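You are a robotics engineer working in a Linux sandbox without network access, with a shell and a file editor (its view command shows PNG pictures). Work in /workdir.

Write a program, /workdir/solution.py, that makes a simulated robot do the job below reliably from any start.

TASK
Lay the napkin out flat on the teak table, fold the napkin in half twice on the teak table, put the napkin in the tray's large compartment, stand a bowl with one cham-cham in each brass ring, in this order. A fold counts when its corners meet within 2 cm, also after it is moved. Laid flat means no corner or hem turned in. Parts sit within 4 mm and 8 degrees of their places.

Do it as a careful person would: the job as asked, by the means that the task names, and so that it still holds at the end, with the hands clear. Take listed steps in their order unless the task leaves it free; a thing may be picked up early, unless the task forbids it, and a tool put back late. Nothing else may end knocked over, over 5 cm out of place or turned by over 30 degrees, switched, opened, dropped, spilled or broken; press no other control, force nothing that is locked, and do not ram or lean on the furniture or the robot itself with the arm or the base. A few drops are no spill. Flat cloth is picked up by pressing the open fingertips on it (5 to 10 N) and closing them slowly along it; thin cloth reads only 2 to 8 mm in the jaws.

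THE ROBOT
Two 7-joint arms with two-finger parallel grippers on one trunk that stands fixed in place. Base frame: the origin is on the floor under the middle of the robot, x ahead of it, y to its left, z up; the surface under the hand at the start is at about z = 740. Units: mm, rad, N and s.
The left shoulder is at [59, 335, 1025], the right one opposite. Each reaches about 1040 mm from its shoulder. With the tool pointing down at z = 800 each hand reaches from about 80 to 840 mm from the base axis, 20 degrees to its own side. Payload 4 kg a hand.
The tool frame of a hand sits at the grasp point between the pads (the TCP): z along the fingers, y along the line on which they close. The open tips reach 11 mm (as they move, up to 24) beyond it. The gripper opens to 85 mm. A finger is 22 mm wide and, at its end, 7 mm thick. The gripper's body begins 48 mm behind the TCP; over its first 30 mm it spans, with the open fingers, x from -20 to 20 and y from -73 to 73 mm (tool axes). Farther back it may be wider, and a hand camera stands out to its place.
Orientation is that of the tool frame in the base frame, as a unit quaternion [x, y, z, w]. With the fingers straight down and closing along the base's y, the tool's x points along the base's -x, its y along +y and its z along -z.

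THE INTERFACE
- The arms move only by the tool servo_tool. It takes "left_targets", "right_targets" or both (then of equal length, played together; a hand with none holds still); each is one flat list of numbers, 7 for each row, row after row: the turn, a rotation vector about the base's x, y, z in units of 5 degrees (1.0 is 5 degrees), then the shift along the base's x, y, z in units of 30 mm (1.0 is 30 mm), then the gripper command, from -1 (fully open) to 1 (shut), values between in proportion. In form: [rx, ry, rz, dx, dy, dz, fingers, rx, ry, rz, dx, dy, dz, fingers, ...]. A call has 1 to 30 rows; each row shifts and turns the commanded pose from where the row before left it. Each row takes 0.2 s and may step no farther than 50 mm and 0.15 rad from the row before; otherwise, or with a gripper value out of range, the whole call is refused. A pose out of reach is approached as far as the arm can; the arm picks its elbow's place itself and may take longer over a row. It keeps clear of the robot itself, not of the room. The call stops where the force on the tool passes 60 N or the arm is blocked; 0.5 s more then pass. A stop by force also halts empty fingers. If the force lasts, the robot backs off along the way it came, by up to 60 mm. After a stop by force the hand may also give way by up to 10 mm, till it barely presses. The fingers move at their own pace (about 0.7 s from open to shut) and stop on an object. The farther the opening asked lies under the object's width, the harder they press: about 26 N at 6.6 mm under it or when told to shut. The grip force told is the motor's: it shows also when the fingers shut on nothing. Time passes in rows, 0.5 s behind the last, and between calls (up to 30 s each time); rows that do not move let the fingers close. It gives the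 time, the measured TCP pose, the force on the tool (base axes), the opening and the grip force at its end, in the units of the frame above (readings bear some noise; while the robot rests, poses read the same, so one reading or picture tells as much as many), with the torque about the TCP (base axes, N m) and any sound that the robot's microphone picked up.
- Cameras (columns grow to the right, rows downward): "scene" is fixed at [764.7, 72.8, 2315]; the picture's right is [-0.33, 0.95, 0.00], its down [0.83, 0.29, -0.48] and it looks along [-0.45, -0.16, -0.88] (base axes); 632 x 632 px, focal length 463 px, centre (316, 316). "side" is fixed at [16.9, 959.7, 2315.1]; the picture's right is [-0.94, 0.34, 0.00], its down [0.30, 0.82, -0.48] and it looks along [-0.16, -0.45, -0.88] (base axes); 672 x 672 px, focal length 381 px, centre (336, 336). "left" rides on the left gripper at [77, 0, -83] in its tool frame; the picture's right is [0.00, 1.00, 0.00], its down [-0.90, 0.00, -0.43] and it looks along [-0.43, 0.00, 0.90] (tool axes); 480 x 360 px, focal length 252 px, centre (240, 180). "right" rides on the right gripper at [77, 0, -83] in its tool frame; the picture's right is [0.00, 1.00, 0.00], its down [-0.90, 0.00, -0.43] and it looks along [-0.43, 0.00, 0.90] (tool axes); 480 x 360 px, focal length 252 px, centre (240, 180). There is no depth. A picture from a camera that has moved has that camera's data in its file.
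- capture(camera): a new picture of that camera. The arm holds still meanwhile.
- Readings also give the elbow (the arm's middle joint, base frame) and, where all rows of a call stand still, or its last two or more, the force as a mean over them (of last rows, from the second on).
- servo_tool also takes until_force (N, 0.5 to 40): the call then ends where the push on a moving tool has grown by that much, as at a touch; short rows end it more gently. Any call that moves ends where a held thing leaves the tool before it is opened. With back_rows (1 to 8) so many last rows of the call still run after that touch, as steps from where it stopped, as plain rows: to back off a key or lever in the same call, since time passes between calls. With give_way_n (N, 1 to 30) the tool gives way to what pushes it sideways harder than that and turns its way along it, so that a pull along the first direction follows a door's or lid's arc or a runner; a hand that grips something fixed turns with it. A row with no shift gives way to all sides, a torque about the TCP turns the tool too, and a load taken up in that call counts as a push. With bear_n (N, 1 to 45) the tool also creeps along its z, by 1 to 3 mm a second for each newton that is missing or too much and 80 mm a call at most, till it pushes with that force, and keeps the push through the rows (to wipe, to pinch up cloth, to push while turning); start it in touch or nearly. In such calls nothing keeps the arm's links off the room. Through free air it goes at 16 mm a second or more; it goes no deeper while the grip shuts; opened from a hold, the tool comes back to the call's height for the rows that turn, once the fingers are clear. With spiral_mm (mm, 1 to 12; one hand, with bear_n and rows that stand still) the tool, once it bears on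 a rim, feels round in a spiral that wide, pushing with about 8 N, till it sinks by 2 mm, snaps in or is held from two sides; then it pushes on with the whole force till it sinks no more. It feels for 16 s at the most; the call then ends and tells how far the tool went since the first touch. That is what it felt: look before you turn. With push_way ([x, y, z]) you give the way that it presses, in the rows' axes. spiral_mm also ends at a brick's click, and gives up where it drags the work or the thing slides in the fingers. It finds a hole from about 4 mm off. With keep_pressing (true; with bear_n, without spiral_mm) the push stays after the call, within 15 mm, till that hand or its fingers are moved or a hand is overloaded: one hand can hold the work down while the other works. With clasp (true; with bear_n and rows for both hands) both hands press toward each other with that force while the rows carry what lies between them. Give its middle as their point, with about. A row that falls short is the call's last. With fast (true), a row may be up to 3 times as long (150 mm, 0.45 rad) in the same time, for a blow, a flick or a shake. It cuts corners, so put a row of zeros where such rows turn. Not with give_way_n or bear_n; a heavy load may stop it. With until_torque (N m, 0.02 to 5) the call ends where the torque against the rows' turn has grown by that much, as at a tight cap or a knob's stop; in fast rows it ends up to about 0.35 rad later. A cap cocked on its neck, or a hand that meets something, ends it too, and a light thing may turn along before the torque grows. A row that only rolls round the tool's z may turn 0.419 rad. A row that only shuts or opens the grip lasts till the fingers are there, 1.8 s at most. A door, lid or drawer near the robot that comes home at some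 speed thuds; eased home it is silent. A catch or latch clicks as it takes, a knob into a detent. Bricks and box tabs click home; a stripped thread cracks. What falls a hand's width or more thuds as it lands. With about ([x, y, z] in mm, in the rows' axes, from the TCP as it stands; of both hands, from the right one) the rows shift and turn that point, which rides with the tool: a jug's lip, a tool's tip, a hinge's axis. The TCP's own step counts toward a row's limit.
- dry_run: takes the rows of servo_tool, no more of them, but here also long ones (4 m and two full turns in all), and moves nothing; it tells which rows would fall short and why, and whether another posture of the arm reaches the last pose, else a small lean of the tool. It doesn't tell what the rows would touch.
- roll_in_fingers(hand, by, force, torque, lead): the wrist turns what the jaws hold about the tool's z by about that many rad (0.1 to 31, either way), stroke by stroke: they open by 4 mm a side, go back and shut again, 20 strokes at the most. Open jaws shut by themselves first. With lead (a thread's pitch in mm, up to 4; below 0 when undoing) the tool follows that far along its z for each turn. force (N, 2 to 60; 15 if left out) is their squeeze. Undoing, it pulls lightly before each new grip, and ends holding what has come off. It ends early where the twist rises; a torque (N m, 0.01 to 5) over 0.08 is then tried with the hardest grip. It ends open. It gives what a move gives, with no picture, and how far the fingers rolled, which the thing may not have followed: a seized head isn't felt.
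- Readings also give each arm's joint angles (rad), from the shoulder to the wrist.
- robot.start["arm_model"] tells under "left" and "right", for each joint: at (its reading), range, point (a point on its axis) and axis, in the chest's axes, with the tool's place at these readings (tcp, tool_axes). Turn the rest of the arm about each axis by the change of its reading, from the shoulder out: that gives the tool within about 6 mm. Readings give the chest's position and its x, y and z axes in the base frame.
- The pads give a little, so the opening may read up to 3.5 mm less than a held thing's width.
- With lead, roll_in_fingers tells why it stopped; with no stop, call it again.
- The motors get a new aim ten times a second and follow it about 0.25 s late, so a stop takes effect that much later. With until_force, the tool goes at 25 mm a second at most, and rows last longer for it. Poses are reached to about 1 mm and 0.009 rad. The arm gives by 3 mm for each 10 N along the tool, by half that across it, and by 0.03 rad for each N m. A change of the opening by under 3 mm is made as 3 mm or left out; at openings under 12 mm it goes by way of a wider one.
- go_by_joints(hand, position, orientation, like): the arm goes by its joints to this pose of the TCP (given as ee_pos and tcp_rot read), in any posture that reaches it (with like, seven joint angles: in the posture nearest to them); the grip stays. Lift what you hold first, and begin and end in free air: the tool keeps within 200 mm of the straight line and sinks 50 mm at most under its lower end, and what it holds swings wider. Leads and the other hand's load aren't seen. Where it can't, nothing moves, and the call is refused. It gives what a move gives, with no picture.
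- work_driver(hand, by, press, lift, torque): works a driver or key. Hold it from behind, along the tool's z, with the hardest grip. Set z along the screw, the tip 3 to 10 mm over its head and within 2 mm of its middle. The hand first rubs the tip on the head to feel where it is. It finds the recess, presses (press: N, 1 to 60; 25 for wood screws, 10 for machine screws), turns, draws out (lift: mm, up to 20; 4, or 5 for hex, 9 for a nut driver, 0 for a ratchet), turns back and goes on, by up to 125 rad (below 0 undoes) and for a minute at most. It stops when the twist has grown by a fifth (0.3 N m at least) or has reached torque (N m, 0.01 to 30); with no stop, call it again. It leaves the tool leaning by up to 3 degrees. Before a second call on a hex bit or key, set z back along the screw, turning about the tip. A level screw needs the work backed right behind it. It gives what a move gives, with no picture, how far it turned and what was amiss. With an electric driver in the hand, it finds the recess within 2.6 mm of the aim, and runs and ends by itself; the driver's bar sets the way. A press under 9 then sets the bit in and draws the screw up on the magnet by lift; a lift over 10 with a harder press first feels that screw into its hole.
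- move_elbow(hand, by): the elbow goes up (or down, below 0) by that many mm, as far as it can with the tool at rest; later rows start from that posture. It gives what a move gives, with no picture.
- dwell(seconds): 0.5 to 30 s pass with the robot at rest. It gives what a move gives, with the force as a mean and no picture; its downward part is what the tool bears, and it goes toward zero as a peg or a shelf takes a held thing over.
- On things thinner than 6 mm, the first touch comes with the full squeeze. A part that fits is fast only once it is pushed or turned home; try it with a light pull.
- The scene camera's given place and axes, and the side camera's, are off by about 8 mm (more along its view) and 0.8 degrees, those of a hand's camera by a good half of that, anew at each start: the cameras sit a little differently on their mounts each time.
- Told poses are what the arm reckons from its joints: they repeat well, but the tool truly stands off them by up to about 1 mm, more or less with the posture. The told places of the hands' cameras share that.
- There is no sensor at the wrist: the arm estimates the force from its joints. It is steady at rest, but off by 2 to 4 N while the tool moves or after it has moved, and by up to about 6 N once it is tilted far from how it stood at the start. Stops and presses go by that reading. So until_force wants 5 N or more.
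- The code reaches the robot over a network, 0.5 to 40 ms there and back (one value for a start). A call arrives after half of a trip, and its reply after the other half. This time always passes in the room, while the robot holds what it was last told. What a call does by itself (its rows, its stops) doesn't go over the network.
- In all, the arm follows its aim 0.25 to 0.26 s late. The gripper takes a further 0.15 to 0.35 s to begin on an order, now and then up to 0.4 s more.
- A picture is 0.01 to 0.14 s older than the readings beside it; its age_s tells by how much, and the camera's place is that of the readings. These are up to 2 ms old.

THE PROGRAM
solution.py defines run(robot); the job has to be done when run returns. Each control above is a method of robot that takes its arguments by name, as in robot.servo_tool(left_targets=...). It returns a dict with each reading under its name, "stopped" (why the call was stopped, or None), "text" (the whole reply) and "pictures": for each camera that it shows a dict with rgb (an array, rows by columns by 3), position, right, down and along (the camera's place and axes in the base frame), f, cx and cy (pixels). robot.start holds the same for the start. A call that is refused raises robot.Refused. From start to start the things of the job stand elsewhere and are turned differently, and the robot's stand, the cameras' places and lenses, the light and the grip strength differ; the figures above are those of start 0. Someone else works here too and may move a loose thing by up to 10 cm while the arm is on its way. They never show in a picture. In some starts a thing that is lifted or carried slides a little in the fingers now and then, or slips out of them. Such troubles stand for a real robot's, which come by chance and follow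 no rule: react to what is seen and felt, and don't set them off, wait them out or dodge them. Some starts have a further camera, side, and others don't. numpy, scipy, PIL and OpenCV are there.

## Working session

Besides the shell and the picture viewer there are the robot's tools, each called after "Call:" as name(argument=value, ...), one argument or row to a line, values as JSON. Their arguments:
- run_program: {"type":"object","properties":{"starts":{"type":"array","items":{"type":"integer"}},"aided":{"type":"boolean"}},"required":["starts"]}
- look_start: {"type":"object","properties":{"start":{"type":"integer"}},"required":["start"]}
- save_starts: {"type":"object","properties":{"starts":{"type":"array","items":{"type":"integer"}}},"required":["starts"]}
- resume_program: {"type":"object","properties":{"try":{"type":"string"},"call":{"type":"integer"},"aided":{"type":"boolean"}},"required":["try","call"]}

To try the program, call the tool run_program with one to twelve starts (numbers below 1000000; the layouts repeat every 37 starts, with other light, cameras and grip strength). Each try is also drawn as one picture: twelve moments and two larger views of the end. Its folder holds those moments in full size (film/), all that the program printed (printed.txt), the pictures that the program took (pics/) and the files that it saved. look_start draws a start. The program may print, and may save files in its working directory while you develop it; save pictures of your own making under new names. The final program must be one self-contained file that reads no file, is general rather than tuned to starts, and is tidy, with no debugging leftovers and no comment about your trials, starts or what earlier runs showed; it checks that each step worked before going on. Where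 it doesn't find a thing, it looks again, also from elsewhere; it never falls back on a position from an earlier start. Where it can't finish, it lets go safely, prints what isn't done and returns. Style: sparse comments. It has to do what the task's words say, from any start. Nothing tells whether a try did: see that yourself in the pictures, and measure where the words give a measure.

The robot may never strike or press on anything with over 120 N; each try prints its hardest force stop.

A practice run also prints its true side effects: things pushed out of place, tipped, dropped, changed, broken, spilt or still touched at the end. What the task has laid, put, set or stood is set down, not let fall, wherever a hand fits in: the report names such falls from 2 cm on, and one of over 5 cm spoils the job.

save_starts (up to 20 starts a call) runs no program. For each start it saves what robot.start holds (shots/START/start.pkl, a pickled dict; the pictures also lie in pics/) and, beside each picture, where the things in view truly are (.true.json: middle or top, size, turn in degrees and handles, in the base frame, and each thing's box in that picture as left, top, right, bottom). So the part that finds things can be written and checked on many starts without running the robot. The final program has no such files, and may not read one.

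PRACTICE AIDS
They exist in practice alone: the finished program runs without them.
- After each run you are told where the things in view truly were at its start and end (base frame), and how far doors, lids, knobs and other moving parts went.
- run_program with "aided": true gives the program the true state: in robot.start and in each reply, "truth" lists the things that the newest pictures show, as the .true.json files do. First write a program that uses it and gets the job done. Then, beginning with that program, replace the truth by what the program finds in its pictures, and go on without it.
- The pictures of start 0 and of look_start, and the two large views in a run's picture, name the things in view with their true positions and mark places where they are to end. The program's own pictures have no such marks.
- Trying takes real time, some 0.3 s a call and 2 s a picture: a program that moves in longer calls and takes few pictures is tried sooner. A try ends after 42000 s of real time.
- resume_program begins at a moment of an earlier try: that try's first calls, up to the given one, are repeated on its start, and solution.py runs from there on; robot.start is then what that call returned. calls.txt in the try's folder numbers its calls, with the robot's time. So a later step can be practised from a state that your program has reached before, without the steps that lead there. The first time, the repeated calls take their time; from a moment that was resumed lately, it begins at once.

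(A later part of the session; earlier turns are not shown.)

View /workdir/dev/t.png

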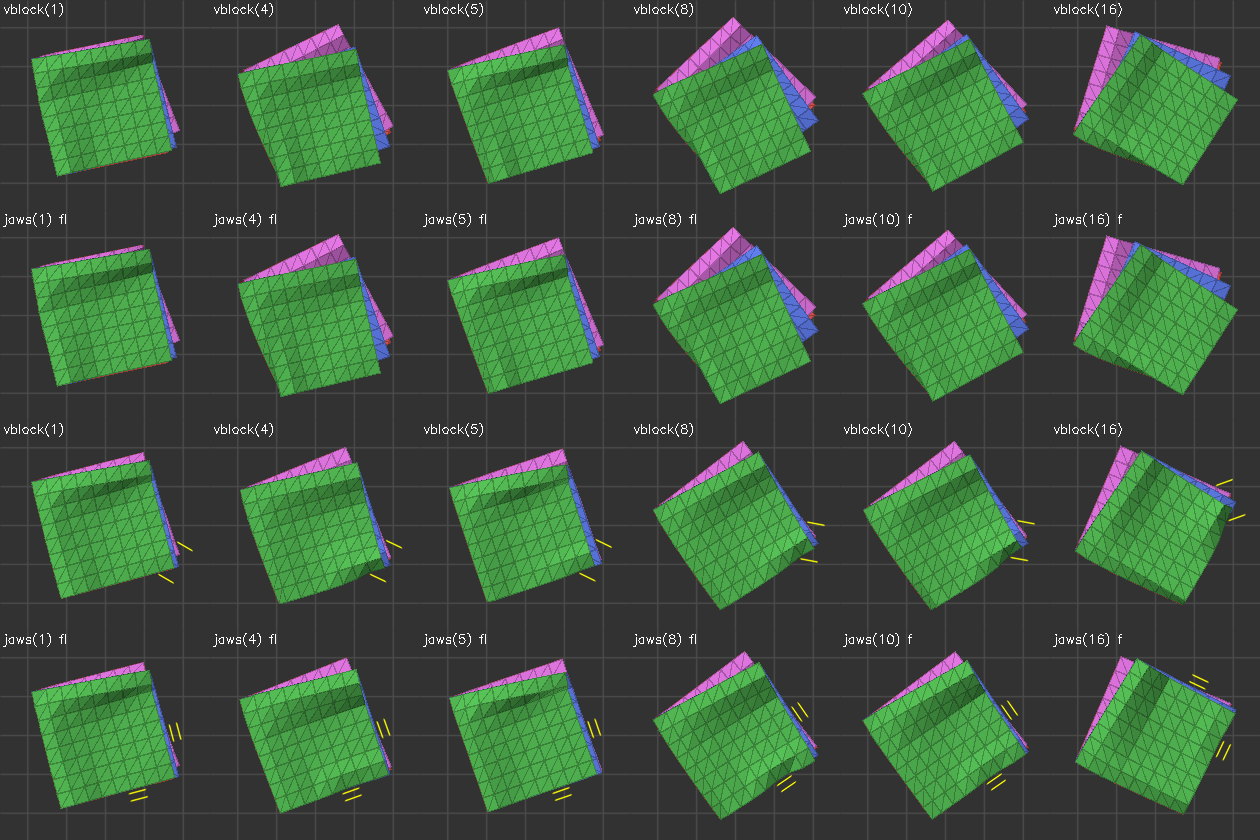

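```bash
cd /workdir; wc -l dev/p1.py dev/p2.py dev/p3.py dev/p4.py dev/tail.py; cat dev/p4.py
```

```text
  385 dev/p1.py
  186 dev/p2.py
  365 dev/p3.py
  431 dev/p4.py
   67 dev/tail.py
 1434 total


# ---------------------------------------------------------------- the napkin

def raised(poses, by, width=None, **pace):
    return dict({hand: changed(p, z=p[2] + by, width=width) for hand, p in poses.items()}, **pace)


def upright(hand, p):
    """The pose, leaning only so that both fingertips stay equally high, with their lowest edge at its height."""
    p = leaned(hand, p, way(p[3]), 2 * int(20 - norm(p[4:6]) / 2))
    return changed(p, z=p[2] + FINGER / 2 * abs(tool_frame(p)[1].as_matrix()[2, 0]))


def first_possible(plan, options):
    for option in options[:-1]:
        with contextlib.suppress(Trouble):
            return plan(*option)
    return plan(*options[-1])


class Hold:
    """The hands that hold the napkin, moved as one."""

    def __init__(self, grips):
        self.centre = np.mean([p[:2] for p in grips.values()], 0)
        self.grips = {hand: changed(p, -self.centre) for hand, p in grips.items()}

    def but(self, wider=0.0, turn=0.0, splay=0.0):
        """The same hold, with the hands farther apart, turned, or leaning toward their own sides."""
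        spin = np.array([way(turn), way(turn + 90)])
        return Hold({hand: pose((p[:2] + wider * unit(p[:2])) @ spin, 0, p[3] + turn, 0, p[4:6] @ spin - (0, SIDE[hand] * splay))
                     for hand, p in self.grips.items()})

    def at(self, xy, height, width=0, step=30):
        leg = {'step': step}
        for hand, p in self.grips.items():
            p = changed(p, xy, CLOTH + height, width)
            p[3] = nearest(yaws(hand, p, p[3], 5), p[3])
            leg[hand] = leaned(hand, p)
            leg[hand][2] += FINGER / 2 * np.sin(np.radians(norm(leg[hand][4:6]))) + width / 2 * abs(tool_frame(leg[hand])[1].as_matrix()[2, 1])
            if height < 10:
                with contextlib.suppress(Trouble):
                    leg[hand] = upright(hand, p)
        return leg

    def laying(self, end, ahead, hanging, brush, low):
        """Legs that brush the hanging edge along the table, so that it trails, and lay the rest after it."""
        curve = ((0.85, hanging - 20), (0.62, 0.72 * hanging), (0.42, 0.54 * hanging), (0.26, 0.33 * hanging), (0.15, 0.15 * hanging))
        return [self.at(end - (0.85 * hanging + 15 + brush) * ahead, hanging + 14),
                *(self.at(end - (left * hanging + 15) * ahead, height, step=22) for left, height in curve),
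                self.at(end - 15 * ahead, low, step=14), self.at(end, low, step=9)]

    def releasing(self, end, ahead, drag):
        """Legs that set the pinches down, draw the corners out of them, and slide on until the cloth behind is smooth."""
        wide = self.but(wider=26)
        return [self.at(end, -1.5, step=7), {}, *(self.but(wider=width / 2).at(end, -1.5, width) for width in range(7, 43, 7)), {}, {},
                wide.at(end, -1.5, 42, step=4), wide.at(end + drag * ahead, -1.5, 42, step=8), {}, wide.at(end + drag * ahead, 60, 42)]


def by_corners(half, hands=HANDS):
    return Hold({hand: pose((0, half * SIDE[hand]), 0, 180 * SIDE[hand], 0) for hand in hands})


class Folder:
    """Spreads, folds and stows the napkin."""

    def __init__(self, scene, server):
        self.scene, self.arms, self.server = scene, scene.arms, server
        self.pushed, self.pulls, self.straight, self.misses, self.folded = 0.0, 0, 0, 0, False

    @property
    def front(self):
        """Where the near hem of the flat napkin is to lie."""
        return max(self.scene.table[0, 0] + 35, min(300, self.scene.table[1, 0] - 470))

    def room(self, centre, radius):
        """How wide a lane a dish leaves for the napkin beside the tray."""
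        beside = self.front - 40 - radius < centre[0] < self.front + NAPKIN + 60 + radius
        return centre[1] - radius - self.scene.tray[1, 1] if beside else np.inf

    @property
    def lane(self):
        return self.scene.tray[1, 1] + min(LANE + 25, *(self.room(*dish) for dish in self.scene.dishes())) / 2

    @property
    def middle(self):
        return np.array([self.front + NAPKIN / 2, self.lane])

    @property
    def compartment(self):
        low, high = self.scene.tray
        return np.array([high[0] - (high[1] - low[1]) / 2, (low[1] + high[1]) / 2])

    def clear_lane(self):
        """Tells whether anything had to be moved."""
        scene, moved = self.scene, False
        for index, bowl in enumerate(scene.bowls):
            if self.room(bowl, BOWL_RADIUS) < LANE - 12:
                hand = nearer_hand(bowl + (0, 200))
                spot = scene.free_spot(bowl, [hand], bowl, scene.tray[1, 1] + LANE + 15 + BOWL_RADIUS)
                self.server.move_bowl(hand, index, spot)
                moved = True
        by = min(LANE - self.room(scene.plate, PLATE_RADIUS), 40 - self.pushed)
        if by > 12:
            self.server.push_plate(by)
            self.pushed, moved = self.pushed + by, True
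        return moved

    def grip(self, hand, spot, yaw, width, lean=(0, 0)):
        """A pose with both fingertips on the cloth, clear of the dishes and the tray's walls."""
        tips = [spot + side * (width / 2 + 4) * way(yaw + 90) for side in (1, -1)]
< truncated lines 172-229 >
...p toward the other hand."""
        side = heading(tip.inward) + 45 * SIDE[hand]
        return self.grip(hand, tip.place + 14 * way(side) + FIRST_STRIPE * way(side - 90 * SIDE[hand]), yaw, PINCH)

    def corner_grips(self, tips):
        """Pinches for two tips, or None where the hands cannot make them."""
        square = heading(tips['left'].place - tips['right'].place) - 90
        askew = {hand: wrapped(heading(tip.inward) + 45 * SIDE[hand] - square) for hand, tip in tips.items()}
        for most in (40, 25):
            with contextlib.suppress(Trouble):
                grips = {hand: self.corner_grip(hand, tip, square + np.clip(askew[hand], -most, most) + 180 * SIDE[hand])
                         for hand, tip in tips.items()}
                if max(map(abs, askew.values())) < most + 20 and gap_between(*grips.values()) > 30:
                    return grips

    def pinch_corners(self, grips):
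        self.hover(grips)
        self.pinch(grips, {hand: way(grip[3] + 90 * SIDE[hand]) for hand, grip in grips.items()})

    def pulling(self, tips):
        """Where shut fingers start and end that slide two tips apart, or None where the hands cannot do it."""
        scene, starts, ends = self.scene, {}, {}
        along = unit(unit(tips['left'].place - tips['right'].place) + (0, 0.5))
        half = (NAPKIN / 2 - 12) * along
        middle = (tips['left'].place + tips['right'].place) / 2 + 12 * left_of(along)
        middle = np.array([np.clip(middle[0], scene.table[0, 0] + 40 + abs(half[0]), self.front + 220),
                           np.clip(middle[1], self.lane - 145 + half[1], self.lane + 145 - half[1])])
        with contextlib.suppress(Trouble):
            for hand, tip in tips.items():
                spots = [tip.place + depth * tip.inward for depth in (14, 24, 34, 44)]
                spot = next((spot for spot in spots if scene.free(spot, 16)), spots[0])
                turn = wrapped(heading(along) - 90 - 45 * SIDE[hand] - heading(tip.inward))
                end = middle + SIDE[hand] * half + spot - spots[0]
                yaw = nearest(yaws(hand, end, heading(tip.inward) + turn + 90, 180), 210 * SIDE[hand])
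                starts[hand] = self.grip(hand, spot, nearest(yaws(hand, spot, yaw - turn, 5), yaw - turn), 0)
                ends[hand] = self.grip(hand, end, yaw, 0)
            if gap_between(*starts.values()) > 8:
                return starts, ends

    def pull_apart(self, starts, ends):
        self.hover(starts)
        pressed = self.press(starts, 6)
        ends = {hand: changed(ends[hand], z=ends[hand][2] + pressed[hand][2] - starts[hand][2]) for hand in HANDS}
        self.arms.move(pressed, dict(ends, step=9), {}, raised(ends, 30, step=15))

    def stretch(self, half, xy, height):
        """Takes the hands apart until the cloth between them is just taut."""
        pulls = []
        while half < NAPKIN / 2 - 8:
            half += 4
            self.arms.move(by_corners(half).at(xy, height))
            self.check_hold(HANDS)
            pulls.append((self.arms.force('right')[1] - self.arms.force('left')[1]) / 2)
            tension = pulls[-1] - min(2.2, np.median(pulls[:-1] or [2.2]))
            if tension > 2.3:
                return by_corners(half + (0.6 - tension) / 1.2)
        return by_corners(half)

    def spreading(self, hold, turn, brush):
        """Legs that turn the hanging napkin and lay it out with its held hem leading."""
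        ahead = way(180 + turn)
        end = self.middle + (NAPKIN / 2 - 34) * ahead
        start = end - (0.85 * HANGING + 15 + brush) * ahead
        if start[0] > self.arms.wall - 120:
            raise Trouble('the wall is too near')
        turned = [hold.but(turn=done * turn, splay=done * 14 * bool(turn)) for done in (0.33, 0.67, 1)]
        legs = [hold.at(self.middle + (k + 1) / 3 * (start - self.middle), NAPKIN + 10, step=22) for k, hold in enumerate(turned)]
        return [*legs, {'rows': 3}, *turned[-1].laying(end, ahead, HANGING, brush, 4), *turned[-1].releasing(end, ahead, 20)]

    def spread(self, grips, turn):
        """Hangs the napkin up by two tips and lays it out. Turned, it lies with a side hem toward the robot."""
        self.pinch_corners(grips)
        left, right = (self.arms.pose[hand][:2] for hand in HANDS)
        half, self.scene.napkin = np.clip(norm(left - right) / 2 - 6, 72, 93), self.middle
        self.arms.move(by_corners(half).at((0.35 * (left + right)[0] + 0.3 * self.middle[0], self.lane), 150),
                       by_corners(half).at(self.middle, NAPKIN + 20, step=36))
        hold = self.stretch(half, self.middle, NAPKIN + 20)
        ways = [(hold, side, brush) for side in (turn, -turn) for brush in (170, 130, 90, 60) if brush <= {0: 170, -90: 130, 90: 90}[side]]
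        self.arms.move(*first_possible(self.spreading, ways))

    def toss(self, cloth):
        """Takes the napkin by its best tip and draws it out, so that it lies in a new way."""
        options = []
        for tip, hand in itertools.product(cloth.corners, HANDS):
            for yaw in yaws(hand, tip.place, heading(tip.inward) + 225 * SIDE[hand], 360):
                with contextlib.suppress(Trouble):
                    options.append((abs(abs(yaw) - 180) / 900 - tip.likeness, {hand: self.corner_grip(hand, tip, yaw)}))
        options = [grips for _, grips in sorted(options, key=lambda option: option[0])]
        for hand, yaw in itertools.product(HANDS, (180, 90)):
            with contextlib.suppress(Trouble):
                options.append({hand: self.grip(hand, cloth.centre, yaw * SIDE[hand], PINCH)})
        if not options:
            raise Trouble('the napkin offers no place to pinch')
        grips = options[self.misses % len(options)]
        self.pinch_corners(grips)
        self.draw_out(*grips)

    def draw_out(self, hand):
        """Drags the napkin aslant by one tip, so that a hem from it trails toward the other hand."""
        hold, ahead = by_corners(0, [hand]), way(180 - 38 * SIDE[hand])
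        end = np.array([self.front + 40, self.lane + 105 * SIDE[hand]])
        self.scene.napkin, self.folded = self.middle + (50, 0), False
        self.arms.move({OTHER[hand]: aside(OTHER[hand]), hand: leaned(hand, changed(self.arms.pose[hand], z=CLOTH + 250))})
        self.arms.move(*first_possible(hold.laying, [(end, ahead, hanging, 60, 4) for hanging in (330, 250, 170)]), *hold.releasing(end, ahead, 10))

    def let_go(self):
        """Lays down cloth that is still held up."""
        arms = self.arms
        hands = [hand for hand, p in arms.pose.items() if p[6] < 1 and arms.width(hand) > 0.6 and p[2] > CLOTH + 40]
        if len(hands) == 1:
            self.draw_out(*hands)
        elif hands:
            self.scene.napkin = self.middle
            hold = Hold(arms.pose)
            arms.move(hold.at(self.middle + (80, 0), arms.pose['left'][2] - CLOTH), hold.at(self.middle - (100, 0), 14))

    def open_up(self, cloth):
        """Takes one step toward a flat napkin. A hem hangs straight below a true corner, and the next hang is by that hem."""
        for tips in self.hems(cloth)[:4] if self.misses < 2 and not self.folded else ():
            grips, pull = self.corner_grips(tips), self.pulling(tips)
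            chord = norm(tips['left'].place - tips['right'].place)
            heaped = cloth.area < 0.5 * NAPKIN ** 2 and chord < 280
            if pull and self.pulls < (heaped if grips else 2):
                self.pulls += 1
                return self.pull_apart(*pull)
            if grips:
                clean = all(tip.clean for tip in tips.values()) or chord > 296 and min(tip.square for tip in tips.values()) > 0.65
                self.pulls, self.straight = 0, self.straight + 1 if clean and self.straight < 2 else 0
                return self.spread(grips, 0 if self.straight else 90 * SIDE[max(HANDS, key=lambda hand: tips[hand].likeness)])
        self.pulls = 0
        self.toss(cloth)

    def attempt(self, step, cloth):
        """Takes a step, recovers if need be, and looks at what came of it."""
        try:
            step(cloth)
            self.misses = 0
        except Trouble as trouble:
            self.misses += 1
            recover(self, trouble)
        return self.scene.look_at_napkin()

    def lay_flat(self):
        self.scene.survey()
        cloth = self.scene.look_at_napkin(None if self.clear_lane() else self.scene.shots[-2:])
        for _ in range(12):
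            off = cloth.centre - self.middle
            if cloth.lies_flat() and off[0] < 50 and abs(off[1]) < 40 and abs(cloth.skew()) < 20 and self.misses < 3:
                return cloth
            cloth = self.attempt(self.open_up, cloth)
            if self.clear_lane():
                cloth = self.scene.look_at_napkin()
        raise Trouble('the napkin does not lie flat')

    def folding(self, hold, turn, end, ahead, hanging, brush):
        """Legs that lift the napkin by its middle, so that the halves hang together, lay them down and tip the crease over."""
        lift, hold = hold.at(hold.centre, hanging + 28, step=20), hold.but(turn=turn)
        start, *legs = hold.laying(end, ahead, hanging, brush, 13)
        return ([lift, dict(raised({hand: start[hand] for hand in hold.grips}, 14), step=20), {'rows': 4}, start, *legs],
                [dict(hold.at(end + 12 * ahead, 13, 24), rows=2), {}, {}, hold.at(end + 43 * ahead, 14, 24, step=12),
                 hold.at(end + 43 * ahead, 60, 24)])

    def fold(self, grips, moves, centre):
        self.pinch(grips)
        self.folded, self.scene.napkin = True, centre
        for legs in moves:
            self.arms.move(*legs)

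    def fold_first(self, cloth):
        near_right, far_right, far_left, near_left = cloth.quadrangle()
        along = unit(far_right + far_left - near_right - near_left)
        middles = {'left': (near_left + far_left) / 2, 'right': (near_right + far_right) / 2}
        grips = {}
        for hand, side in SIDE.items():
            yaw = heading(along) + 90 * side
            grips[hand] = self.grip(hand, middles[hand] - 15 * way(yaw), yaw, PINCH)
        self.hover(grips)
        grips = {hand: self.centred(hand, grip) for hand, grip in grips.items()}
        beside = min(abs(self.lane - shoulder[1]) for shoulder in SHOULDER.values())
        end = np.array([max(self.front + 50, 500 - 0.65 * beside), self.lane])
        self.fold(grips, self.folding(Hold(grips), -heading(along), end, way(180), HALF_HANGING, 110), end + (50, 0))

    def fold_second(self, cloth):
        """Takes the napkin's centre, where the layers are joined, and tips it so that all corners hang straight below."""
        near_right, far_right, far_left, near_left = cloth.quadrangle()
        out = left_of(unit(near_right + far_right - far_left - near_left))
        spot, end = (near_right + near_left) / 2 + 24 * out, np.array([self.front + 100, self.scene.tray[1, 1] + 72])
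        options = []
        for hand, lean in itertools.product(HANDS, (22, 28, 34)):
            with contextlib.suppress(Trouble):
                grip = self.grip(hand, spot, heading(out) + 180 * SIDE[hand], PINCH, lean * out)
                tipped = pose(spot + 60 * out, 0, grip[3], 0, grip[4:6] - 42 * out)
                moves = self.folding(Hold({hand: tipped}), -heading(out), end, way(-90), QUARTER_HANGING, 80)
                strain = max(norm(leg[hand][4:6] - (tipped[4:6] @ out, 0)) for leg in moves[0][1:] if hand in leg)
                options.append((strain + 0.3 * lean + 0.01 * norm(spot - SHOULDER[hand][:2]), hand, grip, moves))
        if not options:
            raise Trouble('the napkin is out of reach')
        _, hand, grip, moves = min(options, key=lambda option: option[0])
        self.hover({hand: grip})
        self.fold({hand: self.centred(hand, grip)}, moves, end + (0, 80))

    def stow(self, cloth):
        """Scoops up the second crease and draws the napkin over the rim into the large compartment."""
        corners = cloth.quadrangle()
        corners = np.roll(corners, -np.argmax([unit(corners[k - 3] - corners[k]) @ way(25) for k in range(4)]), 0)
        crease = unit(corners[1] - corners[0])
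        spot, end = corners[:2].mean(0) - 8 * crease + 12 * left_of(crease), self.compartment + (-8, -56)
        hand = min(HANDS, key=lambda hand: max(norm(place - SHOULDER[hand][:2]) for place in (spot, end)))
        grips = {hand: self.grip(hand, spot, heading(crease) + 180 * SIDE[hand], 40) + (0, 0, 0.5, 0, *(7 * left_of(crease)), 0)}
        self.hover(grips)
        self.pinch(grips, {hand: left_of(crease)})
        hold, self.scene.napkin = by_corners(0, [hand]), self.compartment
        self.arms.move(hold.at((end[0], self.scene.tray[1, 1]), 42, step=12), hold.at(end + (0, 40), 36, step=16), hold.at(end, 14, step=10))
        self.arms.move(dict(hold.at(end - (0, 10), 14, 24), rows=2), {}, {}, hold.at(end - (0, 24), 20, 24, step=8),
                       hold.at(end - (0, 40), 26, 24, step=8), hold.at(end - (0, 40), 70, 24))

    def stowed(self, cloth):
        return cloth.measures(NAPKIN / 2, NAPKIN / 2, 30) and abs(cloth.outline - self.compartment).max() < 106

    def fold_and_stow(self):
        cloth = self.lay_flat()
        states = (Cloth.lies_flat, lambda cloth: cloth.measures(NAPKIN / 2, NAPKIN, 21),
                  lambda cloth: cloth.measures(NAPKIN / 2, NAPKIN / 2, 22), self.stowed)
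        for step, before, after in zip((self.fold_first, self.fold_second, self.stow), states, states[1:]):
            for _ in range(3):
                cloth = self.attempt(step, cloth)
                if after(cloth) or not before(cloth):
                    break
            if not after(cloth):
                raise Trouble('the napkin does not lie as it should')


def recover(folder, trouble):
    """Sets down what the hands hold and opens them."""
    print('Trying again:', trouble)
    arms = folder.arms
    for step in (folder.server.put_back, folder.let_go):
        with contextlib.suppress(Trouble):
            step()
    for hand in HANDS:
        with contextlib.suppress(Trouble):
            p = arms.pose[hand]
            if p[6] < OPEN:
                arms.move({hand: changed(p, z=p[2] + 3, width=min(OPEN, max(p[6], arms.width(hand) + 12, 34))), 'rows': 2}, rest=2)


def run(robot):
    scene = Scene(Arms(robot))
    server = Server(scene)
    folder = Folder(scene, server)
    for job, tries, name in ((folder.fold_and_stow, TRIES, 'the napkin is not folded twice and in the tray'),
                             (server.serve, 8, 'the bowls are not in the rings with a cham-cham each')):
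        for _ in range(tries):
            try:
                job()
                break
            except Trouble as trouble:
                recover(folder, trouble)
        else:
            print('Not done:', name)
    with contextlib.suppress(Trouble):
        scene.arms.travel({})
```

```bash
cd /workdir; cat dev/p2.py
```

```text
# ---------------------------------------------------------------- arms

def pose(xy, z, yaw, width, lean=(0, 0)):
    """Place of the fingertips, turn about the vertical, lean of the fingers toward x and y (degrees), and opening."""
    return np.array([xy[0], xy[1], z, yaw, lean[0], lean[1], width], float)


def changed(p, shift=(0, 0), z=None, width=None):
    return pose(p[:2] + shift, p[2] if z is None else z, p[3], p[6] if width is None else width, p[4:6])


def tool_frame(p):
    turn = Rotation.from_rotvec(np.radians([p[5], -p[4], 0])) * Rotation.from_euler('z', p[3], degrees=True) * DOWN
    beyond = np.sqrt(57 ** 2 - (p[6] / 2 - 6.3) ** 2) - 32.7
    return p[:3] - beyond * turn.apply([0, 0, 1]), turn


def posture(hand, p):
    """Joint angles for a pose with the elbow up, or None where the pose is out of easy reach."""
    tcp, turn = tool_frame(p)
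    fingers = turn.apply([0, 0, 1])
    wrist = tcp - WRIST * fingers - SHOULDER[hand]
    span = norm(wrist)
    if not 265 < span < 716:
        return None
    upper = np.arccos(wrist[2] / span) - np.arccos((UPPER_ARM ** 2 + span ** 2 - FOREARM ** 2) / (2 * UPPER_ARM * span))
    elbow = np.arccos((span ** 2 - UPPER_ARM ** 2 - FOREARM ** 2) / (2 * UPPER_ARM * FOREARM))
    bend = np.arccos(np.clip(np.append(np.sin(upper + elbow) * unit(wrist[:2]), np.cos(upper + elbow)) @ fingers, -1, 1))
    if bend > np.radians(107):
        return None
    swing, roll = SIDE[hand] * np.radians([heading(wrist), p[3] - heading(wrist)])
    return np.array([-swing, upper, 0, elbow, 0, bend, np.pi - roll])


def reaches(hand, p):
    return posture(hand, p) is not None


def leaned(hand, p, along=None, most=66):
    """The pose with the least extra lean that brings it into reach."""
    along = unit(p[:2] - SHOULDER[hand][:2]) if along is None else along
    for lean in sorted(range(-most, most + 1, 2), key=abs):
        tried = pose(p, p[2], p[3], p[6], p[4:6] + lean * along)
        if reaches(hand, tried):
            return tried
    raise Trouble(f'a place is out of the {hand} hand\'s reach')


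def yaws(hand, xy, yaw, period):
    """All turns of that kind that the wrist can take at this place."""
    outward = heading(np.asarray(xy[:2]) - SHOULDER[hand][:2])
    return [turn for turn in yaw % period + np.arange(-720, 720, period) if 12 < SIDE[hand] * (turn - outward) < 348]


def nearest(values, to):
    return min(values, key=lambda value: norm(value - to))


def view(hand, at, distance, yaw):
    """An open hand whose camera has this point in the clear part of its picture, as steeply as the arm allows."""
    outward = unit(at[:2] - SHOULDER[hand][:2])
    for lean in sorted(range(-30, 67, 3), key=abs):
        p = pose((0, 0), 0, yaw, OPEN, lean * outward - 10 * way(yaw))
        tcp, turn = tool_frame(p)
        p[:3] = at - turn.apply(CAMERA_AT + distance * np.array([-0.174, 0, 0.985])) - tcp
        if reaches(hand, p):
            return p
    raise Trouble(f'the {hand} camera cannot get a place into view')


def aside(hand):
    return leaned(hand, pose((300, 620 * SIDE[hand]), 1030, 100 * SIDE[hand], OPEN))


def foremost(p):
    """How far ahead the hand's camera, fingers or wrist come."""
    tcp, turn = tool_frame(p)
    return tcp[0] + max(turn.apply([CAMERA_AT, (0, 45, 0), (0, -45, 0), (0, 0, -150), (0, 0, -WRIST)])[:, 0] + (32, 20, 20, 55, 55))


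def gap_between(first, second):
    """Room between two upright hands, each taken as discs for its wrist, camera and knuckles."""
    radii = np.array([54, 42, 25, 25])
    discs = [p[:2] + np.array([(0, 0), -77 * way(p[3]), 38 * way(p[3] + 90), 38 * way(p[3] - 90)]) for p in (first, second)]
    return (np.linalg.norm(discs[0][:, None] - discs[1], axis=-1) - radii - radii[:, None]).min()


class Arms:
    """Both arms, moved through poses. A leg maps hands to poses; it may also give a step (mm) and a least count of rows."""

    def __init__(self, robot):
        self.robot, self.reading = robot, dict(robot.start)
        self.offsets = {hand: mount_offset(robot.start['pictures'][hand]) for hand in HANDS}
        self.pose = {hand: self.measured(hand, OPEN) for hand in HANDS}
        self.drift, self.wall = {}, np.inf

    def measured(self, hand, width):
        turn, tcp = Rotation.from_quat(self.reading[hand + '_tcp_rot']), np.array(self.reading[hand + '_ee_pos'])
        fingers = turn.apply([0, 0, 1])
        p = pose((0, 0), 0, 0, width, np.degrees(np.arccos(np.clip(-fingers[2], -1, 1))) * unit(fingers[:2]))
        origin, unturned = tool_frame(p)
        yaw = np.degrees((turn * unturned.inv()).as_rotvec() @ -fingers)
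        rough = heading(tcp - WRIST * fingers - SHOULDER[hand])
        rough += SIDE[hand] * (180 - np.degrees(self.reading[hand + '_joint angles'][6]))
        p[:4] = *(tcp - origin), yaw + 360 * round((rough - yaw) / 360)
        return p

    def width(self, hand):
        return self.reading[hand + '_grip_width']

    def force(self, hand):
        return np.array(self.reading[hand + '_ft_force'])

    def look(self, hand, past_fingers=False):
        return Shot(self.robot.capture(camera=hand)['pictures'][hand], self.offsets[hand], past_fingers)

    def move(self, *legs, rest=0):
        hands = [hand for hand in HANDS if any(hand in leg for leg in legs)]
        path = [{hand: self.pose[hand] for hand in hands}]
        for leg in legs:
            start = path[-1]
            change = {hand: leg.get(hand, start[hand]) - start[hand] for hand in hands}
            shift = max(norm(tool_frame(start[hand] + change[hand])[0] - tool_frame(start[hand])[0]) for hand in hands)
            turn = max(abs(change[hand][3]) + norm(change[hand][4:6]) for hand in hands)
            count = int(np.ceil(max(leg.get('rows', 1), shift / leg.get('step', 43), turn / 8.4)))
            path += [{hand: start[hand] + change[hand] * (k + 1) / count for hand in hands} for k in range(count)]
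        if any(foremost(p) > max(self.wall, foremost(path[0][hand])) for poses in path for hand, p in poses.items()):
            raise Trouble('a hand would come too near the wall')
        path += path[-1:] * rest
        for first in range(0, len(path) - 1, 30):
            self.play(path[first:first + 31])
        self.drift.update({hand: 0.7 * (self.reading[hand + '_ee_pos'] - tool_frame(p)[0]).clip(-5, 5)
                           for hand, p in path[-1].items() if rest and p[2] > CLOTH + 20})

    def play(self, path):
        rows = {}
        for hand in path[0]:
            frames = [tool_frame(poses[hand]) for poses in path]
            frames[0] = frames[0][0] + self.drift.pop(hand, 0), frames[0][1]
            rows[hand + '_targets'] = [
                float(value) for (here, turn), (there, new_turn), poses in zip(frames, frames[1:], path[1:])
                for value in (*(new_turn * turn.inv()).as_rotvec(degrees=True) / 5, *(there - here) / 30,
                              np.clip(1 - 2 * poses[hand][6] / OPEN, -1, 1))]
        self.follow(path[-1], self.robot.servo_tool, **rows)

    def follow(self, targets, control, **arguments):
        try:
            self.reading.update(control(**arguments))
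        except self.robot.Refused as refusal:
            raise Trouble(f'a move was refused: {refusal}') from None
        short = any(norm(tool_frame(p)[0] - self.reading[hand + '_ee_pos']) > 12 for hand, p in targets.items())
        if short or self.reading['stopped'] or 'out of reach' in self.reading['text']:
            self.pose.update({hand: self.measured(hand, p[6]) for hand, p in targets.items()})
            raise Trouble(self.reading['stopped'] or 'a hand fell short')
        self.pose.update(targets)

    def route(self, start, targets):
        """Legs along straight lines, leaning where the way leaves easy reach."""
        count = 1 + int(max(norm(p[:3] - start[hand][:3]) for hand, p in targets.items()) / 130)
        return [{hand: leaned(hand, start[hand] + (p - start[hand]) * (k + 1) / count) for hand, p in targets.items()}
                for k in range(count)]

    def travel(self, targets):
        """Takes empty hands over all that is on the table. A hand with no target steps aside."""
        targets = {hand: targets.get(hand, aside(hand)) for hand in HANDS}

        def high(poses):
            return {hand: leaned(hand, changed(p, z=max(p[2], CLEAR))) for hand, p in poses.items()}

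        if min(p[2] for p in self.pose.values()) < CLEAR - 1:
            self.move(high(self.pose))
        above = high(targets)
        try:
            self.move(*self.route(self.pose, above), rest=1)
            astray = [hand for hand in HANDS if abs(self.reading[hand + '_joint angles'][2]) > 1.5]
        except Trouble:
            astray = sorted(HANDS, key=lambda hand: SIDE[hand] * (self.pose[hand][1] - above[hand][1]))
        for hand in astray:
            tcp, turn = tool_frame(above[hand])
            self.drift.pop(hand, None)
            self.follow({hand: above[hand]}, self.robot.go_by_joints, hand=hand, position=tcp.tolist(),
                        orientation=turn.as_quat().tolist(), like=posture(hand, above[hand]).tolist())
        if astray or min(p[2] for p in targets.values()) < CLEAR:
            self.move(targets, rest=2)
```

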